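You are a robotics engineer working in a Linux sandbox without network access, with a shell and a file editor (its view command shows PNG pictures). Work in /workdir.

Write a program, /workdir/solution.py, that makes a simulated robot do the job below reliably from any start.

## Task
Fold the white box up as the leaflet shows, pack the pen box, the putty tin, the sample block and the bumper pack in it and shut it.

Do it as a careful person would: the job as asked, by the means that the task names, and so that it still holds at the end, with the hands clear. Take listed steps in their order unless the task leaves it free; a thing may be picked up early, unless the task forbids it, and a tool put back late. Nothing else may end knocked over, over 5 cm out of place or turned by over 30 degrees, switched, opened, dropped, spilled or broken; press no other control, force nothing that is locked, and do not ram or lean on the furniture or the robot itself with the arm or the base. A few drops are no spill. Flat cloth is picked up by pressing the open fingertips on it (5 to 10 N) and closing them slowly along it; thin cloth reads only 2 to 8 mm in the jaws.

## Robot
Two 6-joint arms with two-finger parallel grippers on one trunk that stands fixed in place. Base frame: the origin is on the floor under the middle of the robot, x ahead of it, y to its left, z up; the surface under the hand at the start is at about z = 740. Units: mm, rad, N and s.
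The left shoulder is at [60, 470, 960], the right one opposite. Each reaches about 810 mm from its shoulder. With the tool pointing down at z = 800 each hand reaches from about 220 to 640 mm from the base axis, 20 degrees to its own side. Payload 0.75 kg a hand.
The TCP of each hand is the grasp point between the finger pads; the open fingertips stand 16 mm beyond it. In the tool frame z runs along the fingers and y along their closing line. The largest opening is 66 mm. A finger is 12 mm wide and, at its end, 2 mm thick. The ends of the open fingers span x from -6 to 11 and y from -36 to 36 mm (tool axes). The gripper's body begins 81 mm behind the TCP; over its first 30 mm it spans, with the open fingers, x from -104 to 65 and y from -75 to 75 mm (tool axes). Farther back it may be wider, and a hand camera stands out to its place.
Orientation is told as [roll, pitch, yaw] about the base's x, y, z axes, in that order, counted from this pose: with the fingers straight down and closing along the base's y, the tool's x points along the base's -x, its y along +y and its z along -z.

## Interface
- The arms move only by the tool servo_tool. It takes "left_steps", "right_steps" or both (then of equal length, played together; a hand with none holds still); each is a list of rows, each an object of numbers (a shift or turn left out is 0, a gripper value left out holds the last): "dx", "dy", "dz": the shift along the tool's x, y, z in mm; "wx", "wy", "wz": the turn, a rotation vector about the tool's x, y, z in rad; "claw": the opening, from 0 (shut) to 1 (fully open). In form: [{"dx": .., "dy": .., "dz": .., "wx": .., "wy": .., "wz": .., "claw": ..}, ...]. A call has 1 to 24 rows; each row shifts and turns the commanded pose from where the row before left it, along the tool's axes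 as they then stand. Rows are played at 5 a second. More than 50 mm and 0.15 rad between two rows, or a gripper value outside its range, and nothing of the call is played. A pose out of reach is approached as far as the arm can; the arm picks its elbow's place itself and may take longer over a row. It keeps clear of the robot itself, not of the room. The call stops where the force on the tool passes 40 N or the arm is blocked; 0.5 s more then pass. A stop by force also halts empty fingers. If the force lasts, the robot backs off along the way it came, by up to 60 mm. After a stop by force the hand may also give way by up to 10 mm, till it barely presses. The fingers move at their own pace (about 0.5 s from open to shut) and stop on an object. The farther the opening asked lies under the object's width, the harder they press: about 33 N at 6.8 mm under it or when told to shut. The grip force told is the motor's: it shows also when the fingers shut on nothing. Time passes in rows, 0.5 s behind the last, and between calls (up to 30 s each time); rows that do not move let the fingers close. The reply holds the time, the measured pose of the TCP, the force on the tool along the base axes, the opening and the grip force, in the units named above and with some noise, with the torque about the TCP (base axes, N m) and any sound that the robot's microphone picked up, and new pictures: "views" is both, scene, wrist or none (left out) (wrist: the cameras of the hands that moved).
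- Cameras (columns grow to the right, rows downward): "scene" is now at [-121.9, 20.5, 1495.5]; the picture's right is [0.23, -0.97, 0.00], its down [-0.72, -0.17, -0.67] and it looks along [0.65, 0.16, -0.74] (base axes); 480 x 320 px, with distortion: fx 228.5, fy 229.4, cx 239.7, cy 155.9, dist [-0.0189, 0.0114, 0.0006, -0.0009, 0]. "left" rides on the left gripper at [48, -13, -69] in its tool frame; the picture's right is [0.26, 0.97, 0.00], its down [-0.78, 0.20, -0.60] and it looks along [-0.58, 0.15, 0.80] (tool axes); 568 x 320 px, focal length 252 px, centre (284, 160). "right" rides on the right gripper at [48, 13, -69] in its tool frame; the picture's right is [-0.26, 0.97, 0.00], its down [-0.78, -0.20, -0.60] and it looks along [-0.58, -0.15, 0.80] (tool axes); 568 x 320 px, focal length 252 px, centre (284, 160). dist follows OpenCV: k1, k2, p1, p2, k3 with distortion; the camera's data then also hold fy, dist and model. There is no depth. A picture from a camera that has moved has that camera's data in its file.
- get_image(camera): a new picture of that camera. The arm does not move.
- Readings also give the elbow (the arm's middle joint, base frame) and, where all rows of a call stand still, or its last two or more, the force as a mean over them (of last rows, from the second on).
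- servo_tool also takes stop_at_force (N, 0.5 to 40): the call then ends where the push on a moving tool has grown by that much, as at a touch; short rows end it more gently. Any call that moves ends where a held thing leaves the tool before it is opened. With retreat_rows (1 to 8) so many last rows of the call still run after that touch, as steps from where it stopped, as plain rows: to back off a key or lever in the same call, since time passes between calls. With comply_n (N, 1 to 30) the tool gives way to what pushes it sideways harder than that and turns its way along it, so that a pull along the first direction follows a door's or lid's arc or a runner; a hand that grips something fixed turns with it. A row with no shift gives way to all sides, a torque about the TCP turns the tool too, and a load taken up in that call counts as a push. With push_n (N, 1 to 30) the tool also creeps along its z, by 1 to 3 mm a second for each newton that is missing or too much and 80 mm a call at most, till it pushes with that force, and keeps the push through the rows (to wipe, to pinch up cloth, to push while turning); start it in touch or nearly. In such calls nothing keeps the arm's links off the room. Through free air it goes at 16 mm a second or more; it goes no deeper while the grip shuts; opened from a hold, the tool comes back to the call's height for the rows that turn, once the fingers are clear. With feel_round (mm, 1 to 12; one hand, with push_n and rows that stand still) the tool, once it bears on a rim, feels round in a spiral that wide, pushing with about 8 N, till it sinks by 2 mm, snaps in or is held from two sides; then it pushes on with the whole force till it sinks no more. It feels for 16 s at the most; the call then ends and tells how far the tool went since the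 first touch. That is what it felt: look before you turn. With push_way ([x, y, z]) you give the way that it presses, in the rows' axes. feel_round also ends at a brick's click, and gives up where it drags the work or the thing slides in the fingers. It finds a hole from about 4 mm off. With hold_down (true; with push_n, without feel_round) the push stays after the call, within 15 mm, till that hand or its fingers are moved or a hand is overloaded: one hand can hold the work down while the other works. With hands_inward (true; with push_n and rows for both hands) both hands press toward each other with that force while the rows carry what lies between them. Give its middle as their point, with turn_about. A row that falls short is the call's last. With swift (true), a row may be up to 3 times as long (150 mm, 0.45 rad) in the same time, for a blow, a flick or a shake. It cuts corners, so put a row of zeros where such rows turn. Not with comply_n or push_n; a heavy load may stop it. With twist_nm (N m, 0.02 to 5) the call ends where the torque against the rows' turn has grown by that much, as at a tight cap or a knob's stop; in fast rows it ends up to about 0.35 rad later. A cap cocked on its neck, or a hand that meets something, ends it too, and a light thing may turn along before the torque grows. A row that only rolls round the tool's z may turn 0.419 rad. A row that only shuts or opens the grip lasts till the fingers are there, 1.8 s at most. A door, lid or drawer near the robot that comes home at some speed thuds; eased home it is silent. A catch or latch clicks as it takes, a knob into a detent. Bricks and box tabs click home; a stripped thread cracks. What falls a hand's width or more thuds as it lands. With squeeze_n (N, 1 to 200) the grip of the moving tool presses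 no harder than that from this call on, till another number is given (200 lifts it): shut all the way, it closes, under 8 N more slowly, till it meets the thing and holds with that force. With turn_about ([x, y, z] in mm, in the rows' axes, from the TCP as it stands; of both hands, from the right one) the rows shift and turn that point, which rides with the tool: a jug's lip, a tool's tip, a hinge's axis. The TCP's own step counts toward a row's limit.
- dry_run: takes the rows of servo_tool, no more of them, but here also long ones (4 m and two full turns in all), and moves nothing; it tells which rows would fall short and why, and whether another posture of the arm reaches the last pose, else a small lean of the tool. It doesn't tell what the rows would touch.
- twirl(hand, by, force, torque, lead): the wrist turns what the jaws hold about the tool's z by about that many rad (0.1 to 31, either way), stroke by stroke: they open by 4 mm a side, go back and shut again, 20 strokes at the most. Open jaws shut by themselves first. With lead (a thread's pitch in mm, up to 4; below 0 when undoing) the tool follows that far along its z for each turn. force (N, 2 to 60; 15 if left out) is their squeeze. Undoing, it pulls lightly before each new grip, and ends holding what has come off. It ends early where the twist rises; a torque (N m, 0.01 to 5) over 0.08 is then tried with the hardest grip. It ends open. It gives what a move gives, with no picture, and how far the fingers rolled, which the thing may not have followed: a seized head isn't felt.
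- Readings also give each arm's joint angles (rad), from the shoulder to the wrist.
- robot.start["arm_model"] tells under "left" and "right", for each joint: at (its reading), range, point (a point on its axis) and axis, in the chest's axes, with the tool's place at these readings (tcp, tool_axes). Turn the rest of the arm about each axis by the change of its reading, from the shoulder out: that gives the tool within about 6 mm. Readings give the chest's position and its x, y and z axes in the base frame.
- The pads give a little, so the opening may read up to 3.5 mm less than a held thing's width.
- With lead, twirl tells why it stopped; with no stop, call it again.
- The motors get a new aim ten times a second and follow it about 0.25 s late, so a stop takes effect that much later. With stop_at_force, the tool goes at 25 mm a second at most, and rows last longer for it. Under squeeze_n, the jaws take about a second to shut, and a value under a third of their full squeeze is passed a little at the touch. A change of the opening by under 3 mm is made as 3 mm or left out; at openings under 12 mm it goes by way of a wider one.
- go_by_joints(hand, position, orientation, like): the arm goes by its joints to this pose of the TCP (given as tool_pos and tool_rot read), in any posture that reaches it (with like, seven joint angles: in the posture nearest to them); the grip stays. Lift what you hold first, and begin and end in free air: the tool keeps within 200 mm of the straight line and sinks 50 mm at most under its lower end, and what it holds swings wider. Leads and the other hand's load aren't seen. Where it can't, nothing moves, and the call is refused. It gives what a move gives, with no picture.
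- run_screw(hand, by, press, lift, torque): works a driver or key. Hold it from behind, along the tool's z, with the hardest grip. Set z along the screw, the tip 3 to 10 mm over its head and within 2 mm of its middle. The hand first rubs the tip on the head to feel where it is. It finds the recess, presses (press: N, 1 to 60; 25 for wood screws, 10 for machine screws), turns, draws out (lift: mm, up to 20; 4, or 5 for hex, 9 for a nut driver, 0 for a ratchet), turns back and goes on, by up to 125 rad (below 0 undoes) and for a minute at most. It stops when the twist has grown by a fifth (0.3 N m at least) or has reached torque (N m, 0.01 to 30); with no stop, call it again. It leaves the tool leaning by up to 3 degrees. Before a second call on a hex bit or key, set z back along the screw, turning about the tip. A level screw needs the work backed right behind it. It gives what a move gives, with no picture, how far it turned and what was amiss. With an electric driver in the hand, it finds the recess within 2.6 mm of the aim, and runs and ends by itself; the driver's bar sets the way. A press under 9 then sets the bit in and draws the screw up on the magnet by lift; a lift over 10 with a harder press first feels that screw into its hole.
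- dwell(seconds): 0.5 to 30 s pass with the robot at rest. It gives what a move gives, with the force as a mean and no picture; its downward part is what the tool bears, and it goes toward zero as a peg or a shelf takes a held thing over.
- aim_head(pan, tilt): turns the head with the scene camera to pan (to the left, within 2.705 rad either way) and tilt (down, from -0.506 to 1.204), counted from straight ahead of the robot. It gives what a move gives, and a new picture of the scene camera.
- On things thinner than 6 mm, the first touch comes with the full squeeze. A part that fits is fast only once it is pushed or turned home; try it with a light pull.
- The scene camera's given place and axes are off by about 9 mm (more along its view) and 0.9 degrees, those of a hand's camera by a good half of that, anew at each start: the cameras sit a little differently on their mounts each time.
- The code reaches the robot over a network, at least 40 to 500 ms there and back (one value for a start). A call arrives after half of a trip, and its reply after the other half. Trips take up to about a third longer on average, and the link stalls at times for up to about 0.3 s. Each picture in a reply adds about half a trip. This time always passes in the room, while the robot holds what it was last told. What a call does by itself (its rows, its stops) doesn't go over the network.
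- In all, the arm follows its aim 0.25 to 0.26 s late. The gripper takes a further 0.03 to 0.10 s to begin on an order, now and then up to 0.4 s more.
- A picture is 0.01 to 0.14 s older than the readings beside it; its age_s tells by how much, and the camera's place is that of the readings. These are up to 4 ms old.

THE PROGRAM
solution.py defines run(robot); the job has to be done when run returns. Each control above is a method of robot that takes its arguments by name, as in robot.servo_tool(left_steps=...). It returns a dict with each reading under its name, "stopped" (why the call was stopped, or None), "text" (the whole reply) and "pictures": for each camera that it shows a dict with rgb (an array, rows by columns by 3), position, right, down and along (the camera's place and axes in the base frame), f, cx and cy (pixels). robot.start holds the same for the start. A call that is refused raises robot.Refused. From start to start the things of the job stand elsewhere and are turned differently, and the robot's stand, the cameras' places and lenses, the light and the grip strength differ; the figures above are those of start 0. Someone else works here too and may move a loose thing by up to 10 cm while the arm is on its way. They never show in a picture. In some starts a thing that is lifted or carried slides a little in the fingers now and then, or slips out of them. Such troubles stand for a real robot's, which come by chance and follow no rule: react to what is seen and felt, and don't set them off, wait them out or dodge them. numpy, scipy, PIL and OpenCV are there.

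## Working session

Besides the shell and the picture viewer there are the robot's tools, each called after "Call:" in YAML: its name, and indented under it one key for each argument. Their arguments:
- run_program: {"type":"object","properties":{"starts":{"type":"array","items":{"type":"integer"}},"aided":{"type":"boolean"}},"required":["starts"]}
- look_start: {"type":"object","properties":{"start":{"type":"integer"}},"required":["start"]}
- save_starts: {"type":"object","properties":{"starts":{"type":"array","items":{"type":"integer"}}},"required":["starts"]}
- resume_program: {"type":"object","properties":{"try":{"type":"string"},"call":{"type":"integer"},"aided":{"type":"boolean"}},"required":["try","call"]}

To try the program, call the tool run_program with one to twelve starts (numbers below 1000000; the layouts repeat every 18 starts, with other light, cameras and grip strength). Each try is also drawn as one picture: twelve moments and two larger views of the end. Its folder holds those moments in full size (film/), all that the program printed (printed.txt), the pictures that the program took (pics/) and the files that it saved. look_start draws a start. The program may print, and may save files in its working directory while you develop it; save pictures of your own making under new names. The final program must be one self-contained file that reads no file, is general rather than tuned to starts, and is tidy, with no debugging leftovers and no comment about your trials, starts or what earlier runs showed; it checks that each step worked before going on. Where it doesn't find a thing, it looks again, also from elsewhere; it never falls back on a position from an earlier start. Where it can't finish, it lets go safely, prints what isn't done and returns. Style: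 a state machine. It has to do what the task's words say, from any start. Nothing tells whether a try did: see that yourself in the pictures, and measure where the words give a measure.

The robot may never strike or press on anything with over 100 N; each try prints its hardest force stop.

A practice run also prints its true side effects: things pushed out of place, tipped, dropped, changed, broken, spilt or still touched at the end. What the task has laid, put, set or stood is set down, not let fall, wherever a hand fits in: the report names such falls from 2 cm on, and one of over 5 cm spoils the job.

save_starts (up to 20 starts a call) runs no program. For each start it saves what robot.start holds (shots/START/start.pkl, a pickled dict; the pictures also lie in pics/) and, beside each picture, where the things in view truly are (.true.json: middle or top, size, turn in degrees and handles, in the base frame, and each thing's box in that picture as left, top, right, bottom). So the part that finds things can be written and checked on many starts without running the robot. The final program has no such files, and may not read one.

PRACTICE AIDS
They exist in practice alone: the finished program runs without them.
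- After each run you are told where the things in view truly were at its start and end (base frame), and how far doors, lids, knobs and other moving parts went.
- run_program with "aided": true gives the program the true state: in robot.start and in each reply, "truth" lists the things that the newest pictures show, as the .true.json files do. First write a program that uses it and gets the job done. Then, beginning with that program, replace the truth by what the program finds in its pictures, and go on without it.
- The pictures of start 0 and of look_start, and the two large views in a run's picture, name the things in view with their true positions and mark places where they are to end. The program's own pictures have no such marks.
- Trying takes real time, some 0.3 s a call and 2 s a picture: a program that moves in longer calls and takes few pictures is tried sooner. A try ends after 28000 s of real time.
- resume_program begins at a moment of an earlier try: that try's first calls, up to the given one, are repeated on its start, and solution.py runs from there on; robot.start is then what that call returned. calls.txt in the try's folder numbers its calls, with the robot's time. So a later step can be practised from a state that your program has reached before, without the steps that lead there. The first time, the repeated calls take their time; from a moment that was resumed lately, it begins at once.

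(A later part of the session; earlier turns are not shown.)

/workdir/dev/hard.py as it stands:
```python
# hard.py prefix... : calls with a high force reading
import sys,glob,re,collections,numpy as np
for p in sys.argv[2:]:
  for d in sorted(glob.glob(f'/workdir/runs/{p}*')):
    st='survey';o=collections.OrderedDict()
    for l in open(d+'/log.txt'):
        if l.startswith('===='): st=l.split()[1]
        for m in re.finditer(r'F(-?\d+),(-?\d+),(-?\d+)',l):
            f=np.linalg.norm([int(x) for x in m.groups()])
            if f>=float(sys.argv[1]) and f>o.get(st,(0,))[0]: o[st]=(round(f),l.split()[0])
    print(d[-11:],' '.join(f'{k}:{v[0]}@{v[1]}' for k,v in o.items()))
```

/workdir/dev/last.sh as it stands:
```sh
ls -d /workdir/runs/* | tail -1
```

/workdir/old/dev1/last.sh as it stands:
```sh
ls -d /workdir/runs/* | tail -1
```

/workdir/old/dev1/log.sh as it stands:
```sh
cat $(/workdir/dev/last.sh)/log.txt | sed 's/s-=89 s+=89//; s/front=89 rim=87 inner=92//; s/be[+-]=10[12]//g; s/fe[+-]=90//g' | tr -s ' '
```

Call:
run_program:
  starts: [43,52,53,54,55,56,57,58,59,60,61,62]
  aided: true

```text
start 43: the program ran to its end; ended at 1268 s after 624 calls; force stops 0; side effects: none; picture: runs/112_start43/film.png
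truly, at the start (base frame, mm): white box middle [451.0, 83.0, 741.0], turned 4.0 degrees; pen box middle [373.0, 570.0, 750.0], turned -3.0 degrees; white box inside top [451.0, 85.0, 743.0], turned 4.0 degrees; putty tin middle [581.0, 472.0, 750.0], turned 105.0 degrees; sample block middle [383.0, -263.0, 749.0], turned 127.0 degrees; bumper pack middle [561.0, -231.0, 750.0], turned -160.0 degrees; white box lid middle [435.0, 320.0, 741.0], turned to 0.0 degrees (shut 90.0, open 0.0); white box lid flap middle [428.0, 431.0, 741.0], turned to 0.0 degrees (shut 90.0, open 0.0); white box right lid wing middle [541.0, 330.0, 741.0], turned to 0.0 degrees (shut 90.0, open 0.0); white box left front ear middle [344.0, -47.0, 741.0], turned to -0.0 degrees (shut 90.0, open 0.0); white box left lid wing middle [329.0, 316.0, 741.0], turned to 0.0 degrees (shut 90.0, open 0.0); white box back wall middle [443.0, 204.0, 741.0], turned to -0.0 degrees (shut 90.0, open 0.0); white box left side middle [335.0, 75.0, 741.0], turned to 0.0 degrees (shut 90.0, open 0.0); white box right back ear middle [559.0, 211.0, 741.0], turned to 0.0 degrees (shut 90.0, open 0.0); white box front wall middle [459.0, -38.0, 741.0], turned to -0.0 degrees (shut 90.0, open 0.0); white box wall top middle [461.0, -66.0, 741.0], turned to -0.0 degrees (shut 90.0, open 0.0)
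truly, at the end (base frame, mm): white box wall top middle [415.0, -118.0, 790.0], turned to 90.9 degrees (shut 90.0, open 0.0); white box front wall middle [415.0, -121.0, 766.0], turned to 89.4 degrees (shut 90.0, open 0.0); white box inner wall middle [415.0, -114.0, 766.0], turned to 88.3 degrees (shut 90.0, open 0.0)
truly, parts that move: white box lid turns from 90 (shut) to 0 (open) degrees: 0 at the start, 0 to 93.4 on the way, 93.4 at the end; white box lid flap turns from 90 (shut) to 0 (open) degrees: 0 at the start, 0 to 119.4 on the way, 86.3 at the end; white box right lid wing turns from 90 (shut) to 0 (open) degrees: 0 at the start, 0 to 165.3 on the way, 96.9 at the end; white box left front ear turns from 90 (shut) to 0 (open) degrees: -0 at the start, -0.2 to 124.6 on the way, 89.6 at the end; white box left lid wing turns from 90 (shut) to 0 (open) degrees: 0 at the start, -0.7 to 159.3 on the way, 93.2 at the end; white box back wall turns from 90 (shut) to 0 (open) degrees: -0 at the start, -0.9 to 90.9 on the way, 87.6 at the end; white box left side turns from 90 (shut) to 0 (open) degrees: 0 at the start, 0 to 121.9 on the way, 91.3 at the end; white box right back ear turns from 90 (shut) to 0 (open) degrees: 0 at the start, 0 to 172 on the way, 90.1 at the end

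start 52: the program ran to its end; ended at 1350 s after 708 calls; force stops 0; side effects: none; picture: runs/112_start52/film.png
truly, at the start (base frame, mm): white box middle [389.0, 0.0, 741.0], turned 31.0 degrees; pen box middle [522.0, 295.0, 750.0], turned -153.0 degrees; white box inside top [388.0, 2.0, 743.0], turned 31.0 degrees; putty tin middle [367.0, 456.0, 750.0], turned -143.0 degrees; sample block middle [384.0, -389.0, 749.0], turned 162.0 degrees; bumper pack middle [279.0, -236.0, 750.0], turned 111.0 degrees; white box back wall middle [327.0, 104.0, 741.0], turned to -0.0 degrees (shut 90.0, open 0.0); white box left front ear middle [352.0, -164.0, 741.0], turned to -0.0 degrees (shut 90.0, open 0.0); white box lid middle [267.0, 204.0, 741.0], turned to 0.0 degrees (shut 90.0, open 0.0); white box left side middle [289.0, -59.0, 741.0], turned to 0.0 degrees (shut 90.0, open 0.0); white box right back ear middle [427.0, 163.0, 741.0], turned to 0.0 degrees (shut 90.0, open 0.0); white box right lid wing middle [357.0, 261.0, 741.0], turned to 0.0 degrees (shut 90.0, open 0.0); white box front wall middle [451.0, -104.0, 741.0], turned to -0.0 degrees (shut 90.0, open 0.0); white box wall top middle [465.0, -128.0, 741.0], turned to -0.0 degrees (shut 90.0, open 0.0); white box left back ear middle [228.0, 44.0, 741.0], turned to 0.0 degrees (shut 90.0, open 0.0); white box inner wall middle [479.0, -151.0, 741.0], turned to 0.0 degrees (shut 90.0, open 0.0)
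truly, at the end (base frame, mm): white box wall top middle [402.0, -110.0, 791.0], turned to 90.4 degrees (shut 90.0, open 0.0); white box inner wall middle [402.0, -106.0, 766.0], turned to 88.7 degrees (shut 90.0, open 0.0)
truly, parts that move: white box back wall turns from 90 (shut) to 0 (open) degrees: -0 at the start, -1.1 to 90.9 on the way, 87.3 at the end; white box left front ear turns from 90 (shut) to 0 (open) degrees: -0 at the start, -0.4 to 119.8 on the way, 89.6 at the end; white box lid turns from 90 (shut) to 0 (open) degrees: 0 at the start, 0 to 90.3 on the way, 90.3 at the end; white box left side turns from 90 (shut) to 0 (open) degrees: 0 at the start, -0.1 to 121.2 on the way, 89.4 at the end; white box right back ear turns from 90 (shut) to 0 (open) degrees: 0 at the start, 0 to 172 on the way, 90.1 at the end; white box right lid wing turns from 90 (shut) to 0 (open) degrees: 0 at the start, 0 to 162.7 on the way, 95.2 at the end; white box front wall turns from 90 (shut) to 0 (open) degrees: -0 at the start, -0 to 90.5 on the way, 89.4 at the end; white box wall top turns from 90 (shut) to 0 (open) degrees: -0 at the start, -0.1 to 100.9 on the way, 90.4 at the end

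start 53: the program ran to its end; ended at 1380 s after 639 calls; force stops 0; side effects: none; picture: runs/112_start53/film.png
truly, at the start (base frame, mm): white box middle [452.0, -35.0, 741.0], turned 23.0 degrees; pen box middle [369.0, 474.0, 750.0], turned -138.0 degrees; white box inside top [451.0, -33.0, 743.0], turned 23.0 degrees; putty tin middle [271.0, 317.0, 750.0], turned 105.0 degrees; sample block middle [528.0, -301.0, 749.0], turned 167.0 degrees; bumper pack middle [398.0, -324.0, 750.0], turned -65.0 degrees; white box lid middle [361.0, 184.0, 741.0], turned to 0.0 degrees (shut 90.0, open 0.0); white box right lid wing middle [458.0, 228.0, 741.0], turned to 0.0 degrees (shut 90.0, open 0.0); white box lid flap middle [318.0, 287.0, 741.0], turned to -0.0 degrees (shut 90.0, open 0.0); white box back wall middle [406.0, 77.0, 741.0], turned to -0.0 degrees (shut 90.0, open 0.0); white box right back ear middle [513.0, 121.0, 741.0], turned to 0.0 degrees (shut 90.0, open 0.0); white box left lid wing middle [262.0, 146.0, 741.0], turned to 0.0 degrees (shut 90.0, open 0.0); white box left side middle [345.0, -79.0, 741.0], turned to 0.0 degrees (shut 90.0, open 0.0); white box left front ear middle [392.0, -193.0, 741.0], turned to -0.0 degrees (shut 90.0, open 0.0); white box left back ear middle [299.0, 32.0, 741.0], turned to 0.0 degrees (shut 90.0, open 0.0); white box front wall middle [499.0, -147.0, 741.0], turned to -0.0 degrees (shut 90.0, open 0.0)
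truly, at the end (base frame, mm): white box wall top middle [402.0, -104.0, 790.0], turned to 90.9 degrees (shut 90.0, open 0.0)
truly, parts that move: white box lid turns from 90 (shut) to 0 (open) degrees: 0 at the start, -0.1 to 93 on the way, 93 at the end; white box right lid wing turns from 90 (shut) to 0 (open) degrees: 0 at the start, 0 to 165.9 on the way, 97.8 at the end; white box lid flap turns from 90 (shut) to 0 (open) degrees: -0 at the start, -0.1 to 120.7 on the way, 86.8 at the end; white box back wall turns from 90 (shut) to 0 (open) degrees: -0 at the start, -1.2 to 90.9 on the way, 88 at the end; white box right back ear turns from 90 (shut) to 0 (open) degrees: 0 at the start, 0 to 172 on the way, 90 at the end; white box left lid wing turns from 90 (shut) to 0 (open) degrees: 0 at the start, 0 to 158.7 on the way, 93.1 at the end; white box left side turns from 90 (shut) to 0 (open) degrees: 0 at the start, 0 to 121.3 on the way, 89.3 at the end; white box left front ear turns from 90 (shut) to 0 (open) degrees: -0 at the start, -0.4 to 120.7 on the way, 89.6 at the end

start 54: the program ran to its end; ended at 1296 s after 608 calls; force stops 0; side effects: none; picture: runs/112_start54/film.png
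truly, at the start (base frame, mm): white box middle [377.0, 105.0, 741.0], turned -38.0 degrees; pen box middle [486.0, 497.0, 750.0], turned 9.0 degrees; white box inside top [378.0, 106.0, 743.0], turned -38.0 degrees; putty tin middle [321.0, 490.0, 750.0], turned 25.0 degrees; sample block middle [360.0, -306.0, 749.0], turned 68.0 degrees; bumper pack middle [532.0, -278.0, 750.0], turned 167.0 degrees; white box wall top middle [286.0, -13.0, 741.0], turned to -0.0 degrees (shut 90.0, open 0.0); white box inner wall middle [269.0, -35.0, 741.0], turned to 0.0 degrees (shut 90.0, open 0.0); white box front wall middle [303.0, 9.0, 741.0], turned to -0.0 degrees (shut 90.0, open 0.0); white box left front ear middle [210.0, 79.0, 741.0], turned to -0.0 degrees (shut 90.0, open 0.0); white box right front ear middle [394.0, -63.0, 741.0], turned to -0.0 degrees (shut 90.0, open 0.0); white box left back ear middle [360.0, 271.0, 741.0], turned to 0.0 degrees (shut 90.0, open 0.0); white box left side middle [285.0, 176.0, 741.0], turned to 0.0 degrees (shut 90.0, open 0.0); white box right side middle [469.0, 33.0, 741.0], turned to 0.0 degrees (shut 90.0, open 0.0); white box back wall middle [452.0, 200.0, 741.0], turned to -0.0 degrees (shut 90.0, open 0.0); white box left lid wing middle [441.0, 360.0, 741.0], turned to 0.0 degrees (shut 90.0, open 0.0)
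truly, at the end (base frame, mm): 
truly, parts that move: white box wall top turns from 90 (shut) to 0 (open) degrees: -0 at the start, -0.1 to 107.6 on the way, 90.7 at the end; white box inner wall turns from 90 (shut) to 0 (open) degrees: 0 at the start, 0 to 99.2 on the way, 88.4 at the end; white box front wall turns from 90 (shut) to 0 (open) degrees: -0 at the start, -0 to 90.5 on the way, 89.4 at the end; white box left front ear turns from 90 (shut) to 0 (open) degrees: -0 at the start, -0.1 to 133.5 on the way, 89.6 at the end; white box right front ear turns from 90 (shut) to 0 (open) degrees: -0 at the start, -0.1 to 125.7 on the way, 89.6 at the end; white box left back ear turns from 90 (shut) to 0 (open) degrees: 0 at the start, -0.3 to 172 on the way, 89.5 at the end; white box left side turns from 90 (shut) to 0 (open) degrees: 0 at the start, 0 to 120.7 on the way, 89.3 at the end; white box right side turns from 90 (shut) to 0 (open) degrees: 0 at the start, 0 to 127.5 on the way, 89.3 at the end

start 55: the program ran to its end; ended at 1457 s after 608 calls; force stops 0; side effects: none; picture: runs/112_start55/film.png
truly, at the start (base frame, mm): white box middle [420.0, 46.0, 741.0], turned -162.0 degrees; pen box middle [524.0, 368.0, 750.0], turned 130.0 degrees; white box inside top [421.0, 45.0, 743.0], turned -162.0 degrees; putty tin middle [338.0, 470.0, 750.0], turned -164.0 degrees; sample block middle [397.0, -369.0, 749.0], turned 94.0 degrees; bumper pack middle [302.0, -355.0, 750.0], turned 57.0 degrees; white box right back ear middle [346.0, -104.0, 741.0], turned to 0.0 degrees (shut 90.0, open 0.0); white box right side middle [309.0, 11.0, 741.0], turned to 0.0 degrees (shut 90.0, open 0.0); white box back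 wall middle [457.0, -69.0, 741.0], turned to -0.0 degrees (shut 90.0, open 0.0); white box right lid wing middle [391.0, -215.0, 741.0], turned to 0.0 degrees (shut 90.0, open 0.0); white box lid middle [492.0, -180.0, 741.0], turned to 0.0 degrees (shut 90.0, open 0.0); white box inner wall middle [367.0, 215.0, 741.0], turned to 0.0 degrees (shut 90.0, open 0.0); white box wall top middle [375.0, 188.0, 741.0], turned to -0.0 degrees (shut 90.0, open 0.0); white box front wall middle [384.0, 162.0, 741.0], turned to -0.0 degrees (shut 90.0, open 0.0); white box right front ear middle [273.0, 128.0, 741.0], turned to -0.0 degrees (shut 90.0, open 0.0); white box left back ear middle [567.0, -34.0, 741.0], turned to 0.0 degrees (shut 90.0, open 0.0)
truly, at the end (base frame, mm): white box middle [414.0, 22.0, 741.0], turned 179.0 degrees; white box wall top middle [416.0, 116.0, 790.0], turned to 91.2 degrees (shut 90.0, open 0.0)
truly, parts that move: white box right back ear turns from 90 (shut) to 0 (open) degrees: 0 at the start, -0.3 to 172 on the way, 90 at the end; white box right side turns from 90 (shut) to 0 (open) degrees: 0 at the start, 0 to 121.6 on the way, 89.6 at the end; white box back wall turns from 90 (shut) to 0 (open) degrees: -0 at the start, -0.4 to 91 on the way, 87.6 at the end; white box right lid wing turns from 90 (shut) to 0 (open) degrees: 0 at the start, 0 to 157.8 on the way, 93.1 at the end; white box lid turns from 90 (shut) to 0 (open) degrees: 0 at the start, 0 to 93.4 on the way, 93.4 at the end; white box inner wall turns from 90 (shut) to 0 (open) degrees: 0 at the start, 0 to 108.7 on the way, 88 at the end; white box wall top turns from 90 (shut) to 0 (open) degrees: -0 at the start, -0 to 114.2 on the way, 91.2 at the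 end; white box front wall turns from 90 (shut) to 0 (open) degrees: -0 at the start, -0 to 90.6 on the way, 89.4 at the end

start 56: the program ran to its end; ended at 1292 s after 629 calls; force stops 0; side effects: none; picture: runs/112_start56/film.png
truly, at the start (base frame, mm): white box middle [461.0, -139.0, 741.0], turned 22.0 degrees; pen box middle [647.0, 262.0, 750.0], turned 110.0 degrees; white box inside top [460.0, -137.0, 743.0], turned 22.0 degrees; putty tin middle [333.0, 274.0, 750.0], turned -8.0 degrees; sample block middle [372.0, -375.0, 749.0], turned 166.0 degrees; bumper pack middle [532.0, -437.0, 750.0], turned 135.0 degrees; white box lid middle [373.0, 82.0, 741.0], turned to 0.0 degrees (shut 90.0, open 0.0); white box left lid wing middle [273.0, 46.0, 741.0], turned to 0.0 degrees (shut 90.0, open 0.0); white box back wall middle [416.0, -26.0, 741.0], turned to -0.0 degrees (shut 90.0, open 0.0); white box left back ear middle [308.0, -69.0, 741.0], turned to 0.0 degrees (shut 90.0, open 0.0); white box lid flap middle [332.0, 186.0, 741.0], turned to 0.0 degrees (shut 90.0, open 0.0); white box right lid wing middle [471.0, 124.0, 741.0], turned to 0.0 degrees (shut 90.0, open 0.0); white box left side middle [352.0, -181.0, 741.0], turned to 0.0 degrees (shut 90.0, open 0.0); white box right back ear middle [524.0, 16.0, 741.0], turned to 0.0 degrees (shut 90.0, open 0.0); white box left front ear middle [398.0, -295.0, 741.0], turned to -0.0 degrees (shut 90.0, open 0.0); white box front wall middle [505.0, -251.0, 741.0], turned to -0.0 degrees (shut 90.0, open 0.0)
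truly, at the end (base frame, mm): white box wall top middle [409.0, -113.0, 790.0], turned to 91.5 degrees (shut 90.0, open 0.0)
truly, parts that move: white box lid turns from 90 (shut) to 0 (open) degrees: 0 at the start, -0.1 to 92.9 on the way, 92.9 at the end; white box left lid wing turns from 90 (shut) to 0 (open) degrees: 0 at the start, 0 to 157.3 on the way, 92.3 at the end; white box back wall turns from 90 (shut) to 0 (open) degrees: -0 at the start, -1.1 to 90.8 on the way, 87.7 at the end; white box left back ear turns from 90 (shut) to 0 (open) degrees: 0 at the start, 0 to 168 on the way, 90 at the end; white box lid flap turns from 90 (shut) to 0 (open) degrees: 0 at the start, 0 to 121.1 on the way, 86.9 at the end; white box right lid wing turns from 90 (shut) to 0 (open) degrees: 0 at the start, 0 to 164.9 on the way, 96.7 at the end; white box left side turns from 90 (shut) to 0 (open) degrees: 0 at the start, 0 to 121.6 on the way, 89.3 at the end; white box right back ear turns from 90 (shut) to 0 (open) degrees: 0 at the start, 0 to 172 on the way, 90.1 at the end

start 57: the program ran to its end; ended at 1391 s after 620 calls; force stops 0; side effects: none; picture: runs/112_start57/film.png
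truly, at the start (base frame, mm): white box middle [463.0, -21.0, 741.0], turned 3.0 degrees; pen box middle [423.0, 545.0, 750.0], turned 126.0 degrees; white box inside top [463.0, -20.0, 743.0], turned 3.0 degrees; putty tin middle [298.0, 387.0, 750.0], turned 30.0 degrees; sample block middle [692.0, -318.0, 749.0], turned 151.0 degrees; bumper pack middle [443.0, -331.0, 750.0], turned -142.0 degrees; white box left lid wing middle [343.0, 213.0, 741.0], turned to 0.0 degrees (shut 90.0, open 0.0); white box lid middle [449.0, 216.0, 741.0], turned to 0.0 degrees (shut 90.0, open 0.0); white box left back ear middle [340.0, 93.0, 741.0], turned to 0.0 degrees (shut 90.0, open 0.0); white box back wall middle [456.0, 100.0, 741.0], turned to -0.0 degrees (shut 90.0, open 0.0); white box lid flap middle [443.0, 327.0, 741.0], turned to 0.0 degrees (shut 90.0, open 0.0); white box left front ear middle [354.0, -150.0, 741.0], turned to -0.0 degrees (shut 90.0, open 0.0); white box right lid wing middle [555.0, 225.0, 741.0], turned to 0.0 degrees (shut 90.0, open 0.0); white box right back ear middle [572.0, 106.0, 741.0], turned to 0.0 degrees (shut 90.0, open 0.0); white box left side middle [347.0, -28.0, 741.0], turned to 0.0 degrees (shut 90.0, open 0.0); white box front wall middle [470.0, -142.0, 741.0], turned to -0.0 degrees (shut 90.0, open 0.0)
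truly, at the end (base frame, mm): white box wall top middle [422.0, -112.0, 790.0], turned to 90.8 degrees (shut 90.0, open 0.0)
truly, parts that move: white box left lid wing turns from 90 (shut) to 0 (open) degrees: 0 at the start, 0 to 157.1 on the way, 92.4 at the end; white box lid turns from 90 (shut) to 0 (open) degrees: 0 at the start, 0 to 92.3 on the way, 92.3 at the end; white box left back ear turns from 90 (shut) to 0 (open) degrees: 0 at the start, -0.1 to 172 on the way, 90.5 at the end; white box back wall turns from 90 (shut) to 0 (open) degrees: -0 at the start, -0.4 to 91 on the way, 88.4 at the end; white box lid flap turns from 90 (shut) to 0 (open) degrees: 0 at the start, 0 to 122.7 on the way, 87.6 at the end; white box left front ear turns from 90 (shut) to 0 (open) degrees: -0 at the start, -0.2 to 123.5 on the way, 89.6 at the end; white box right lid wing turns from 90 (shut) to 0 (open) degrees: 0 at the start, 0 to 164.5 on the way, 96.9 at the end; white box right back ear turns from 90 (shut) to 0 (open) degrees: 0 at the start, 0 to 172 on the way, 90.1 at the end

start 58: the program ran to its end; ended at 1436 s after 688 calls; force stops 0; side effects: none; picture: runs/112_start58/film.png
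truly, at the start (base frame, mm): white box middle [449.0, -6.0, 741.0], turned 16.0 degrees; pen box middle [472.0, 529.0, 750.0], turned -97.0 degrees; white box inside top [448.0, -4.0, 743.0], turned 16.0 degrees; putty tin middle [318.0, 403.0, 750.0], turned 50.0 degrees; sample block middle [463.0, -379.0, 749.0], turned 149.0 degrees; bumper pack middle [350.0, -279.0, 750.0], turned 130.0 degrees; white box lid middle [382.0, 221.0, 741.0], turned to 0.0 degrees (shut 90.0, open 0.0); white box left side middle [337.0, -39.0, 741.0], turned to 0.0 degrees (shut 90.0, open 0.0); white box left front ear middle [372.0, -156.0, 741.0], turned to -0.0 degrees (shut 90.0, open 0.0); white box left lid wing middle [279.0, 195.0, 741.0], turned to 0.0 degrees (shut 90.0, open 0.0); white box lid flap middle [350.0, 328.0, 741.0], turned to 0.0 degrees (shut 90.0, open 0.0); white box right lid wing middle [483.0, 255.0, 741.0], turned to 0.0 degrees (shut 90.0, open 0.0); white box back wall middle [414.0, 110.0, 741.0], turned to -0.0 degrees (shut 90.0, open 0.0); white box front wall middle [483.0, -122.0, 741.0], turned to -0.0 degrees (shut 90.0, open 0.0); white box left back ear middle [303.0, 77.0, 741.0], turned to 0.0 degrees (shut 90.0, open 0.0); white box wall top middle [491.0, -149.0, 741.0], turned to -0.0 degrees (shut 90.0, open 0.0)
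truly, at the end (base frame, mm): white box wall top middle [417.0, -111.0, 790.0], turned to 91.9 degrees (shut 90.0, open 0.0)
truly, parts that move: white box lid turns from 90 (shut) to 0 (open) degrees: 0 at the start, 0 to 93.4 on the way, 93.4 at the end; white box left side turns from 90 (shut) to 0 (open) degrees: 0 at the start, 0 to 120.5 on the way, 89.4 at the end; white box left front ear turns from 90 (shut) to 0 (open) degrees: -0 at the start, -0.4 to 124 on the way, 89.6 at the end; white box left lid wing turns from 90 (shut) to 0 (open) degrees: 0 at the start, 0 to 159.4 on the way, 93.5 at the end; white box lid flap turns from 90 (shut) to 0 (open) degrees: 0 at the start, -0.1 to 119.7 on the way, 86.3 at the end; white box right lid wing turns from 90 (shut) to 0 (open) degrees: 0 at the start, 0 to 167.8 on the way, 98.4 at the end; white box back wall turns from 90 (shut) to 0 (open) degrees: -0 at the start, -0.5 to 90.9 on the way, 87.7 at the end; white box front wall turns from 90 (shut) to 0 (open) degrees: -0 at the start, -0 to 90.3 on the way, 89.4 at the end

start 59: the program ran to its end; ended at 1264 s after 670 calls; force stops 0; side effects: none; picture: runs/112_start59/film.png
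truly, at the start (base frame, mm): white box middle [433.0, -83.0, 741.0], turned 19.0 degrees; pen box middle [385.0, 372.0, 750.0], turned -86.0 degrees; white box inside top [432.0, -81.0, 743.0], turned 19.0 degrees; putty tin middle [459.0, 350.0, 750.0], turned 170.0 degrees; sample block middle [629.0, -355.0, 749.0], turned 134.0 degrees; bumper pack middle [492.0, -410.0, 750.0], turned -17.0 degrees; white box left front ear middle [362.0, -236.0, 741.0], turned to -0.0 degrees (shut 90.0, open 0.0); white box lid middle [357.0, 142.0, 741.0], turned to 0.0 degrees (shut 90.0, open 0.0); white box left lid wing middle [255.0, 111.0, 741.0], turned to 0.0 degrees (shut 90.0, open 0.0); white box back wall middle [394.0, 32.0, 741.0], turned to -0.0 degrees (shut 90.0, open 0.0); white box left side middle [323.0, -120.0, 741.0], turned to 0.0 degrees (shut 90.0, open 0.0); white box front wall middle [472.0, -198.0, 741.0], turned to -0.0 degrees (shut 90.0, open 0.0); white box wall top middle [481.0, -224.0, 741.0], turned to -0.0 degrees (shut 90.0, open 0.0); white box left back ear middle [284.0, -6.0, 741.0], turned to 0.0 degrees (shut 90.0, open 0.0); white box inner wall middle [490.0, -250.0, 741.0], turned to 0.0 degrees (shut 90.0, open 0.0); white box right lid wing middle [456.0, 179.0, 741.0], turned to 0.0 degrees (shut 90.0, open 0.0)
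truly, at the end (base frame, mm): white box wall top middle [413.0, -107.0, 790.0], turned to 90.9 degrees (shut 90.0, open 0.0)
truly, parts that move: white box left front ear turns from 90 (shut) to 0 (open) degrees: -0 at the start, -0.4 to 127.9 on the way, 89.6 at the end; white box lid turns from 90 (shut) to 0 (open) degrees: 0 at the start, -0.1 to 92.9 on the way, 92.9 at the end; white box left lid wing turns from 90 (shut) to 0 (open) degrees: 0 at the start, 0 to 157.2 on the way, 92 at the end; white box back wall turns from 90 (shut) to 0 (open) degrees: -0 at the start, -1.3 to 90.9 on the way, 87.7 at the end; white box left side turns from 90 (shut) to 0 (open) degrees: 0 at the start, 0 to 121.5 on the way, 89.3 at the end; white box front wall turns from 90 (shut) to 0 (open) degrees: -0 at the start, -0 to 90.4 on the way, 89.4 at the end; white box wall top turns from 90 (shut) to 0 (open) degrees: -0 at the start, -0.1 to 109.9 on the way, 90.9 at the end; white box left back ear turns from 90 (shut) to 0 (open) degrees: 0 at the start, -0.2 to 172 on the way, 90.2 at the end

start 60: the program ran to its end; ended at 1203 s after 636 calls; force stops 0; side effects: none; picture: runs/112_start60/film.png
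truly, at the start (base frame, mm): white box middle [422.0, -147.0, 741.0], turned -15.0 degrees; pen box middle [421.0, 336.0, 750.0], turned -68.0 degrees; white box inside top [422.0, -146.0, 743.0], turned -15.0 degrees; putty tin middle [565.0, 374.0, 750.0], turned -80.0 degrees; sample block middle [498.0, -498.0, 749.0], turned -15.0 degrees; bumper pack middle [593.0, -427.0, 750.0], turned 138.0 degrees; white box left lid wing middle [380.0, 112.0, 741.0], turned to 0.0 degrees (shut 90.0, open 0.0); white box front wall middle [391.0, -265.0, 741.0], turned to -0.0 degrees (shut 90.0, open 0.0); white box left back ear middle [340.0, -1.0, 741.0], turned to 0.0 degrees (shut 90.0, open 0.0); white box left front ear middle [279.0, -236.0, 741.0], turned to -0.0 degrees (shut 90.0, open 0.0); white box wall top middle [384.0, -292.0, 741.0], turned to -0.0 degrees (shut 90.0, open 0.0); white box left side middle [309.0, -118.0, 741.0], turned to 0.0 degrees (shut 90.0, open 0.0); white box inner wall middle [377.0, -318.0, 741.0], turned to 0.0 degrees (shut 90.0, open 0.0); white box lid middle [482.0, 82.0, 741.0], turned to 0.0 degrees (shut 90.0, open 0.0); white box back wall middle [452.0, -30.0, 741.0], turned to -0.0 degrees (shut 90.0, open 0.0); white box right front ear middle [503.0, -295.0, 741.0], turned to -0.0 degrees (shut 90.0, open 0.0)
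truly, at the end (base frame, mm): white box wall top middle [407.0, -110.0, 790.0], turned to 90.7 degrees (shut 90.0, open 0.0)
truly, parts that move: white box left lid wing turns from 90 (shut) to 0 (open) degrees: 0 at the start, 0 to 162.5 on the way, 95.2 at the end; white box front wall turns from 90 (shut) to 0 (open) degrees: -0 at the start, -0 to 90.5 on the way, 89.4 at the end; white box left back ear turns from 90 (shut) to 0 (open) degrees: 0 at the start, -0.3 to 172 on the way, 90.1 at the end; white box left front ear turns from 90 (shut) to 0 (open) degrees: -0 at the start, -0.3 to 131.8 on the way, 89.6 at the end; white box wall top turns from 90 (shut) to 0 (open) degrees: -0 at the start, -0 to 106.2 on the way, 90.7 at the end; white box left side turns from 90 (shut) to 0 (open) degrees: 0 at the start, 0 to 121 on the way, 89.2 at the end; white box inner wall turns from 90 (shut) to 0 (open) degrees: 0 at the start, 0 to 103.4 on the way, 88.5 at the end; white box lid turns from 90 (shut) to 0 (open) degrees: 0 at the start, 0 to 92 on the way, 92 at the end

start 61: the program ran to its end; ended at 1275 s after 625 calls; force stops 0; side effects: none; picture: runs/112_start61/film.png
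truly, at the start (base frame, mm): white box middle [451.0, 83.0, 741.0], turned 4.0 degrees; pen box middle [373.0, 570.0, 750.0], turned -3.0 degrees; white box inside top [451.0, 85.0, 743.0], turned 4.0 degrees; putty tin middle [581.0, 472.0, 750.0], turned 105.0 degrees; sample block middle [383.0, -263.0, 749.0], turned 127.0 degrees; bumper pack middle [561.0, -231.0, 750.0], turned -160.0 degrees; white box left front ear middle [344.0, -47.0, 741.0], turned to -0.0 degrees (shut 90.0, open 0.0); white box inner wall middle [463.0, -93.0, 741.0], turned to 0.0 degrees (shut 90.0, open 0.0); white box wall top middle [461.0, -66.0, 741.0], turned to -0.0 degrees (shut 90.0, open 0.0); white box front wall middle [459.0, -38.0, 741.0], turned to -0.0 degrees (shut 90.0, open 0.0); white box left side middle [335.0, 75.0, 741.0], turned to 0.0 degrees (shut 90.0, open 0.0); white box lid middle [435.0, 320.0, 741.0], turned to 0.0 degrees (shut 90.0, open 0.0); white box left lid wing middle [329.0, 316.0, 741.0], turned to 0.0 degrees (shut 90.0, open 0.0); white box lid flap middle [428.0, 431.0, 741.0], turned to 0.0 degrees (shut 90.0, open 0.0); white box right front ear middle [575.0, -31.0, 741.0], turned to -0.0 degrees (shut 90.0, open 0.0); white box right lid wing middle [541.0, 330.0, 741.0], turned to 0.0 degrees (shut 90.0, open 0.0)
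truly, at the end (base frame, mm): white box wall top middle [406.0, -118.0, 790.0], turned to 90.9 degrees (shut 90.0, open 0.0); white box inner wall middle [406.0, -114.0, 766.0], turned to 88.3 degrees (shut 90.0, open 0.0)
truly, parts that move: white box left front ear turns from 90 (shut) to 0 (open) degrees: -0 at the start, -0.3 to 120.6 on the way, 89.6 at the end; white box inner wall turns from 90 (shut) to 0 (open) degrees: 0 at the start, 0 to 108 on the way, 88.3 at the end; white box wall top turns from 90 (shut) to 0 (open) degrees: -0 at the start, -0 to 105.1 on the way, 90.9 at the end; white box front wall turns from 90 (shut) to 0 (open) degrees: -0 at the start, -0 to 90.5 on the way, 89.4 at the end; white box left side turns from 90 (shut) to 0 (open) degrees: 0 at the start, 0 to 121.8 on the way, 91.4 at the end; white box lid turns from 90 (shut) to 0 (open) degrees: 0 at the start, 0 to 91.8 on the way, 91.8 at the end; white box left lid wing turns from 90 (shut) to 0 (open) degrees: 0 at the start, 0 to 160.8 on the way, 93.9 at the end; white box lid flap turns from 90 (shut) to 0 (open) degrees: 0 at the start, -0.9 to 124.1 on the way, 88.2 at the end

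start 62: the program ran to its end; ended at 1313 s after 633 calls; force stops 0; side effects: none; picture: runs/112_start62/film.png
truly, at the start (base frame, mm): white box middle [387.0, -92.0, 741.0], turned 2.0 degrees; pen box middle [407.0, 398.0, 750.0], turned -27.0 degrees; white box inside top [387.0, -90.0, 743.0], turned 2.0 degrees; putty tin middle [562.0, 312.0, 750.0], turned 101.0 degrees; sample block middle [476.0, -541.0, 749.0], turned 115.0 degrees; bumper pack middle [444.0, -418.0, 750.0], turned 6.0 degrees; white box back wall middle [382.0, 29.0, 741.0], turned to -0.0 degrees (shut 90.0, open 0.0); white box lid middle [378.0, 145.0, 741.0], turned to 0.0 degrees (shut 90.0, open 0.0); white box left lid wing middle [272.0, 145.0, 741.0], turned to 0.0 degrees (shut 90.0, open 0.0); white box left back ear middle [266.0, 25.0, 741.0], turned to 0.0 degrees (shut 90.0, open 0.0); white box wall top middle [392.0, -241.0, 741.0], turned to -0.0 degrees (shut 90.0, open 0.0); white box inner wall middle [393.0, -268.0, 741.0], turned to 0.0 degrees (shut 90.0, open 0.0); white box front wall middle [391.0, -213.0, 741.0], turned to -0.0 degrees (shut 90.0, open 0.0); white box right lid wing middle [484.0, 153.0, 741.0], turned to 0.0 degrees (shut 90.0, open 0.0); white box right front ear middle [507.0, -210.0, 741.0], turned to -0.0 degrees (shut 90.0, open 0.0); white box right back ear middle [498.0, 33.0, 741.0], turned to 0.0 degrees (shut 90.0, open 0.0)
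truly, at the end (base frame, mm): white box wall top middle [396.0, -101.0, 790.0], turned to 91.2 degrees (shut 90.0, open 0.0)
truly, parts that move: white box back wall turns from 90 (shut) to 0 (open) degrees: -0 at the start, -0.4 to 90.9 on the way, 87.5 at the end; white box lid turns from 90 (shut) to 0 (open) degrees: 0 at the start, 0 to 92.6 on the way, 92.6 at the end; white box left lid wing turns from 90 (shut) to 0 (open) degrees: 0 at the start, -0.2 to 157.9 on the way, 92.4 at the end; white box left back ear turns from 90 (shut) to 0 (open) degrees: 0 at the start, -0.3 to 160.9 on the way, 90 at the end; white box wall top turns from 90 (shut) to 0 (open) degrees: -0 at the start, -0.1 to 104.1 on the way, 91.2 at the end; white box inner wall turns from 90 (shut) to 0 (open) degrees: 0 at the start, 0 to 103.4 on the way, 88 at the end; white box front wall turns from 90 (shut) to 0 (open) degrees: -0 at the start, -0 to 90.5 on the way, 89.4 at the end; white box right lid wing turns from 90 (shut) to 0 (open) degrees: 0 at the start, 0 to 165.8 on the way, 97.5 at the end
```

```bash
cd /workdir; cat dev/sum.sh; bash dev/sum.sh 12 | cut -c1-260; python3 dev/hard.py 34 112 | tail -20
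```

```text
# usage: sum.sh n  : outcome of the last n runs
for d in $(ls -d /workdir/runs/* | tail -${1:-1}); do echo "## $(basename $d)"; grep '^!!!!' -A${2:-0} $d/log.txt | grep -v '^--' | cut -c1-330; grep '^====' $d/log.txt | tail -1; done
## 112_start43
==== end call 624 t 1268 ns=91 fs=89 nfe=90 ffe=90 nbe=91 fbe=90 nw=93 fw=97 front=89 rim=91 inner=88 back=88 lid=93 flap=86 B=(414,-25,y1,t0)
## 112_start52
!!!! shut_lid 642 Trouble('the flap is not behind the front wall') ['shut_lid:2037', 'require:35'] ns=89 fs=89 nfe=90 ffe=90 nbe=90 fbe=90 nw=93 fw=95 front=89 rim=90 inner=89 back=88 lid=82 flap=93 B=(405,-14,y-2,t0)
==== end call 708 t 1350 ns=89 fs=89 nfe=90 ffe=90 nbe=90 fbe=90 nw=93 fw=95 front=89 rim=90 inner=89 back=87 lid=90 flap=89 B=(405,-17,y-2,t0)
## 112_start53
!!!! clear_table 61 Trouble('the bumper pack is not in the jaws') ['clear_table:2205', 'carry:2132', 'take_up:2123'] B=(452,-35,y23,t0)
==== end call 639 t 1380 ns=89 fs=89 nfe=90 ffe=90 nbe=90 fbe=90 nw=93 fw=98 front=89 rim=91 inner=88 back=88 lid=93 flap=87 B=(402,-10,y0,t0)
## 112_start54
==== end call 608 t 1296 ns=89 fs=89 nfe=90 ffe=90 nbe=90 fbe=90 nw=92 fw=98 front=89 rim=91 inner=88 back=88 lid=93 flap=87 B=(415,-5,y0,t0)
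## 112_start55
==== end call 608 t 1456 fs=89 ns=90 ffe=90 nfe=90 fbe=90 nbe=90 fw=98 nw=93 front=89 rim=91 inner=88 back=88 lid=93 flap=86 B=(414,22,y179,t0)
## 112_start56
==== end call 629 t 1292 ns=89 fs=89 nfe=90 ffe=90 nbe=90 fbe=90 nw=92 fw=97 front=89 rim=92 inner=88 back=88 lid=93 flap=87 B=(410,-20,y-1,t0)
## 112_start57
==== end call 620 t 1391 ns=90 fs=89 nfe=90 ffe=90 nbe=90 fbe=90 nw=92 fw=97 front=89 rim=91 inner=88 back=88 lid=92 flap=88 B=(420,-19,y1,t0)
## 112_start58
!!!! lock_front 313 Trouble("the tabs haven't clicked home") ['lock_front:1895', 'require:35'] ns=88 fs=88 nfe=90 ffe=90 front=90 rim=70 inner=106 B=(418,-10,y1,t0)
==== end call 688 t 1436 ns=89 fs=89 nfe=90 ffe=90 nbe=90 fbe=90 nw=94 fw=98 front=89 rim=92 inner=87 back=88 lid=93 flap=86 B=(417,-17,y0,t0)
## 112_start59
!!!! pack 488 Trouble("the sample block doesn't lie in the box") ['pack:2240', 'require:35'] ns=89 fs=89 nfe=90 ffe=90 nbe=101 fbe=101 nw=92 fw=97 front=89 rim=91 inner=88 back=27 lid=8 flap=59 B=(415,-8,y2,t0)
==== end call 670 t 1264 ns=89 fs=89 nfe=90 ffe=90 nbe=90 fbe=90 nw=92 fw=97 front=89 rim=91 inner=88 back=88 lid=93 flap=87 B=(414,-14,y0,t0)
## 112_start60
==== end call 636 t 1203 ns=89 fs=89 nfe=90 ffe=90 nbe=90 fbe=90 nw=95 fw=97 front=89 rim=91 inner=88 back=88 lid=92 flap=88 B=(408,-17,y-1,t0)
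## 112_start61
==== end call 625 t 1275 ns=91 fs=89 nfe=90 ffe=90 nbe=91 fbe=90 nw=94 fw=96 front=89 rim=91 inner=88 back=89 lid=92 flap=88 B=(405,-24,y1,t0)
## 112_start62
==== end call 633 t 1313 ns=89 fs=89 nfe=90 ffe=90 nbe=90 fbe=90 nw=92 fw=98 front=89 rim=91 inner=88 back=88 lid=93 flap=87 B=(401,-8,y-3,t0)
112_start43 roll_front:34@223
112_start52 
112_start53 
112_start54 
112_start55 
112_start56 
112_start57 
112_start58 
112_start59 
112_start60 
112_start61 
112_start62 
```

```bash
cd /workdir; cat dev/log.sh; for r in 52 59; do echo "# $r"; K=s/x/x/ bash dev/log.sh 112_start$r stand_lid 2>/dev/null | grep '^====' | cut -c1-400; done
```

```text
# usage: log.sh [run|-] [from-state [to-state]]
d=$(ls -d /workdir/runs/${1#-}* | tail -1); echo $d
if [ -n "$2" ]; then sed -n "/^==== $2/,/^==== ${3:-zzz}/p" $d/log.txt; else cat $d/log.txt; fi | tr -s ' ' | sed -E "${K:-s/ (sam|bum|pen|put)=\([^)]*\)//g}" | cut -c1-${W:-170}
# 52
==== stand_lid call 578 t 1099 ns=89 fs=89 nfe=90 ffe=90 nbe=98 fbe=101 nw=94 fw=96 front=89 rim=90 inner=89 back=21 lid=12 flap=59 B=(406,-10,y-1,t0)
==== shut_lid call 608 t 1157 ns=90 fs=89 nfe=90 ffe=90 nbe=98 fbe=101 nw=94 fw=96 front=89 rim=90 inner=89 back=36 lid=18 flap=60 B=(406,-8,y-1,t0)
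==== shut_lid+ call 661 t 1258 ns=89 fs=89 nfe=90 ffe=90 nbe=90 fbe=90 nw=93 fw=95 front=89 rim=90 inner=89 back=87 lid=84 flap=91 B=(405,-14,y-2,t0)
==== inspect call 699 t 1317 ns=89 fs=89 nfe=90 ffe=90 nbe=90 fbe=90 nw=93 fw=95 front=89 rim=90 inner=89 back=87 lid=90 flap=89 B=(405,-16,y-2,t0)
==== end call 708 t 1350 ns=89 fs=89 nfe=90 ffe=90 nbe=90 fbe=90 nw=93 fw=95 front=89 rim=90 inner=89 back=87 lid=90 flap=89 B=(405,-17,y-2,t0)
# 59
==== stand_lid call 592 t 1112 ns=89 fs=89 nfe=90 ffe=90 nbe=101 fbe=101 nw=92 fw=97 front=89 rim=91 inner=88 back=26 lid=8 flap=59 B=(415,-10,y1,t0)
==== shut_lid call 622 t 1170 ns=89 fs=89 nfe=90 ffe=90 nbe=101 fbe=101 nw=92 fw=97 front=89 rim=91 inner=88 back=44 lid=21 flap=59 B=(416,-9,y1,t0)
==== inspect call 661 t 1231 ns=89 fs=89 nfe=90 ffe=90 nbe=90 fbe=90 nw=92 fw=97 front=89 rim=91 inner=88 back=88 lid=93 flap=87 B=(414,-13,y0,t0)
==== end call 670 t 1264 ns=89 fs=89 nfe=90 ffe=90 nbe=90 fbe=90 nw=92 fw=97 front=89 rim=91 inner=88 back=88 lid=93 flap=87 B=(414,-14,y0,t0)
```

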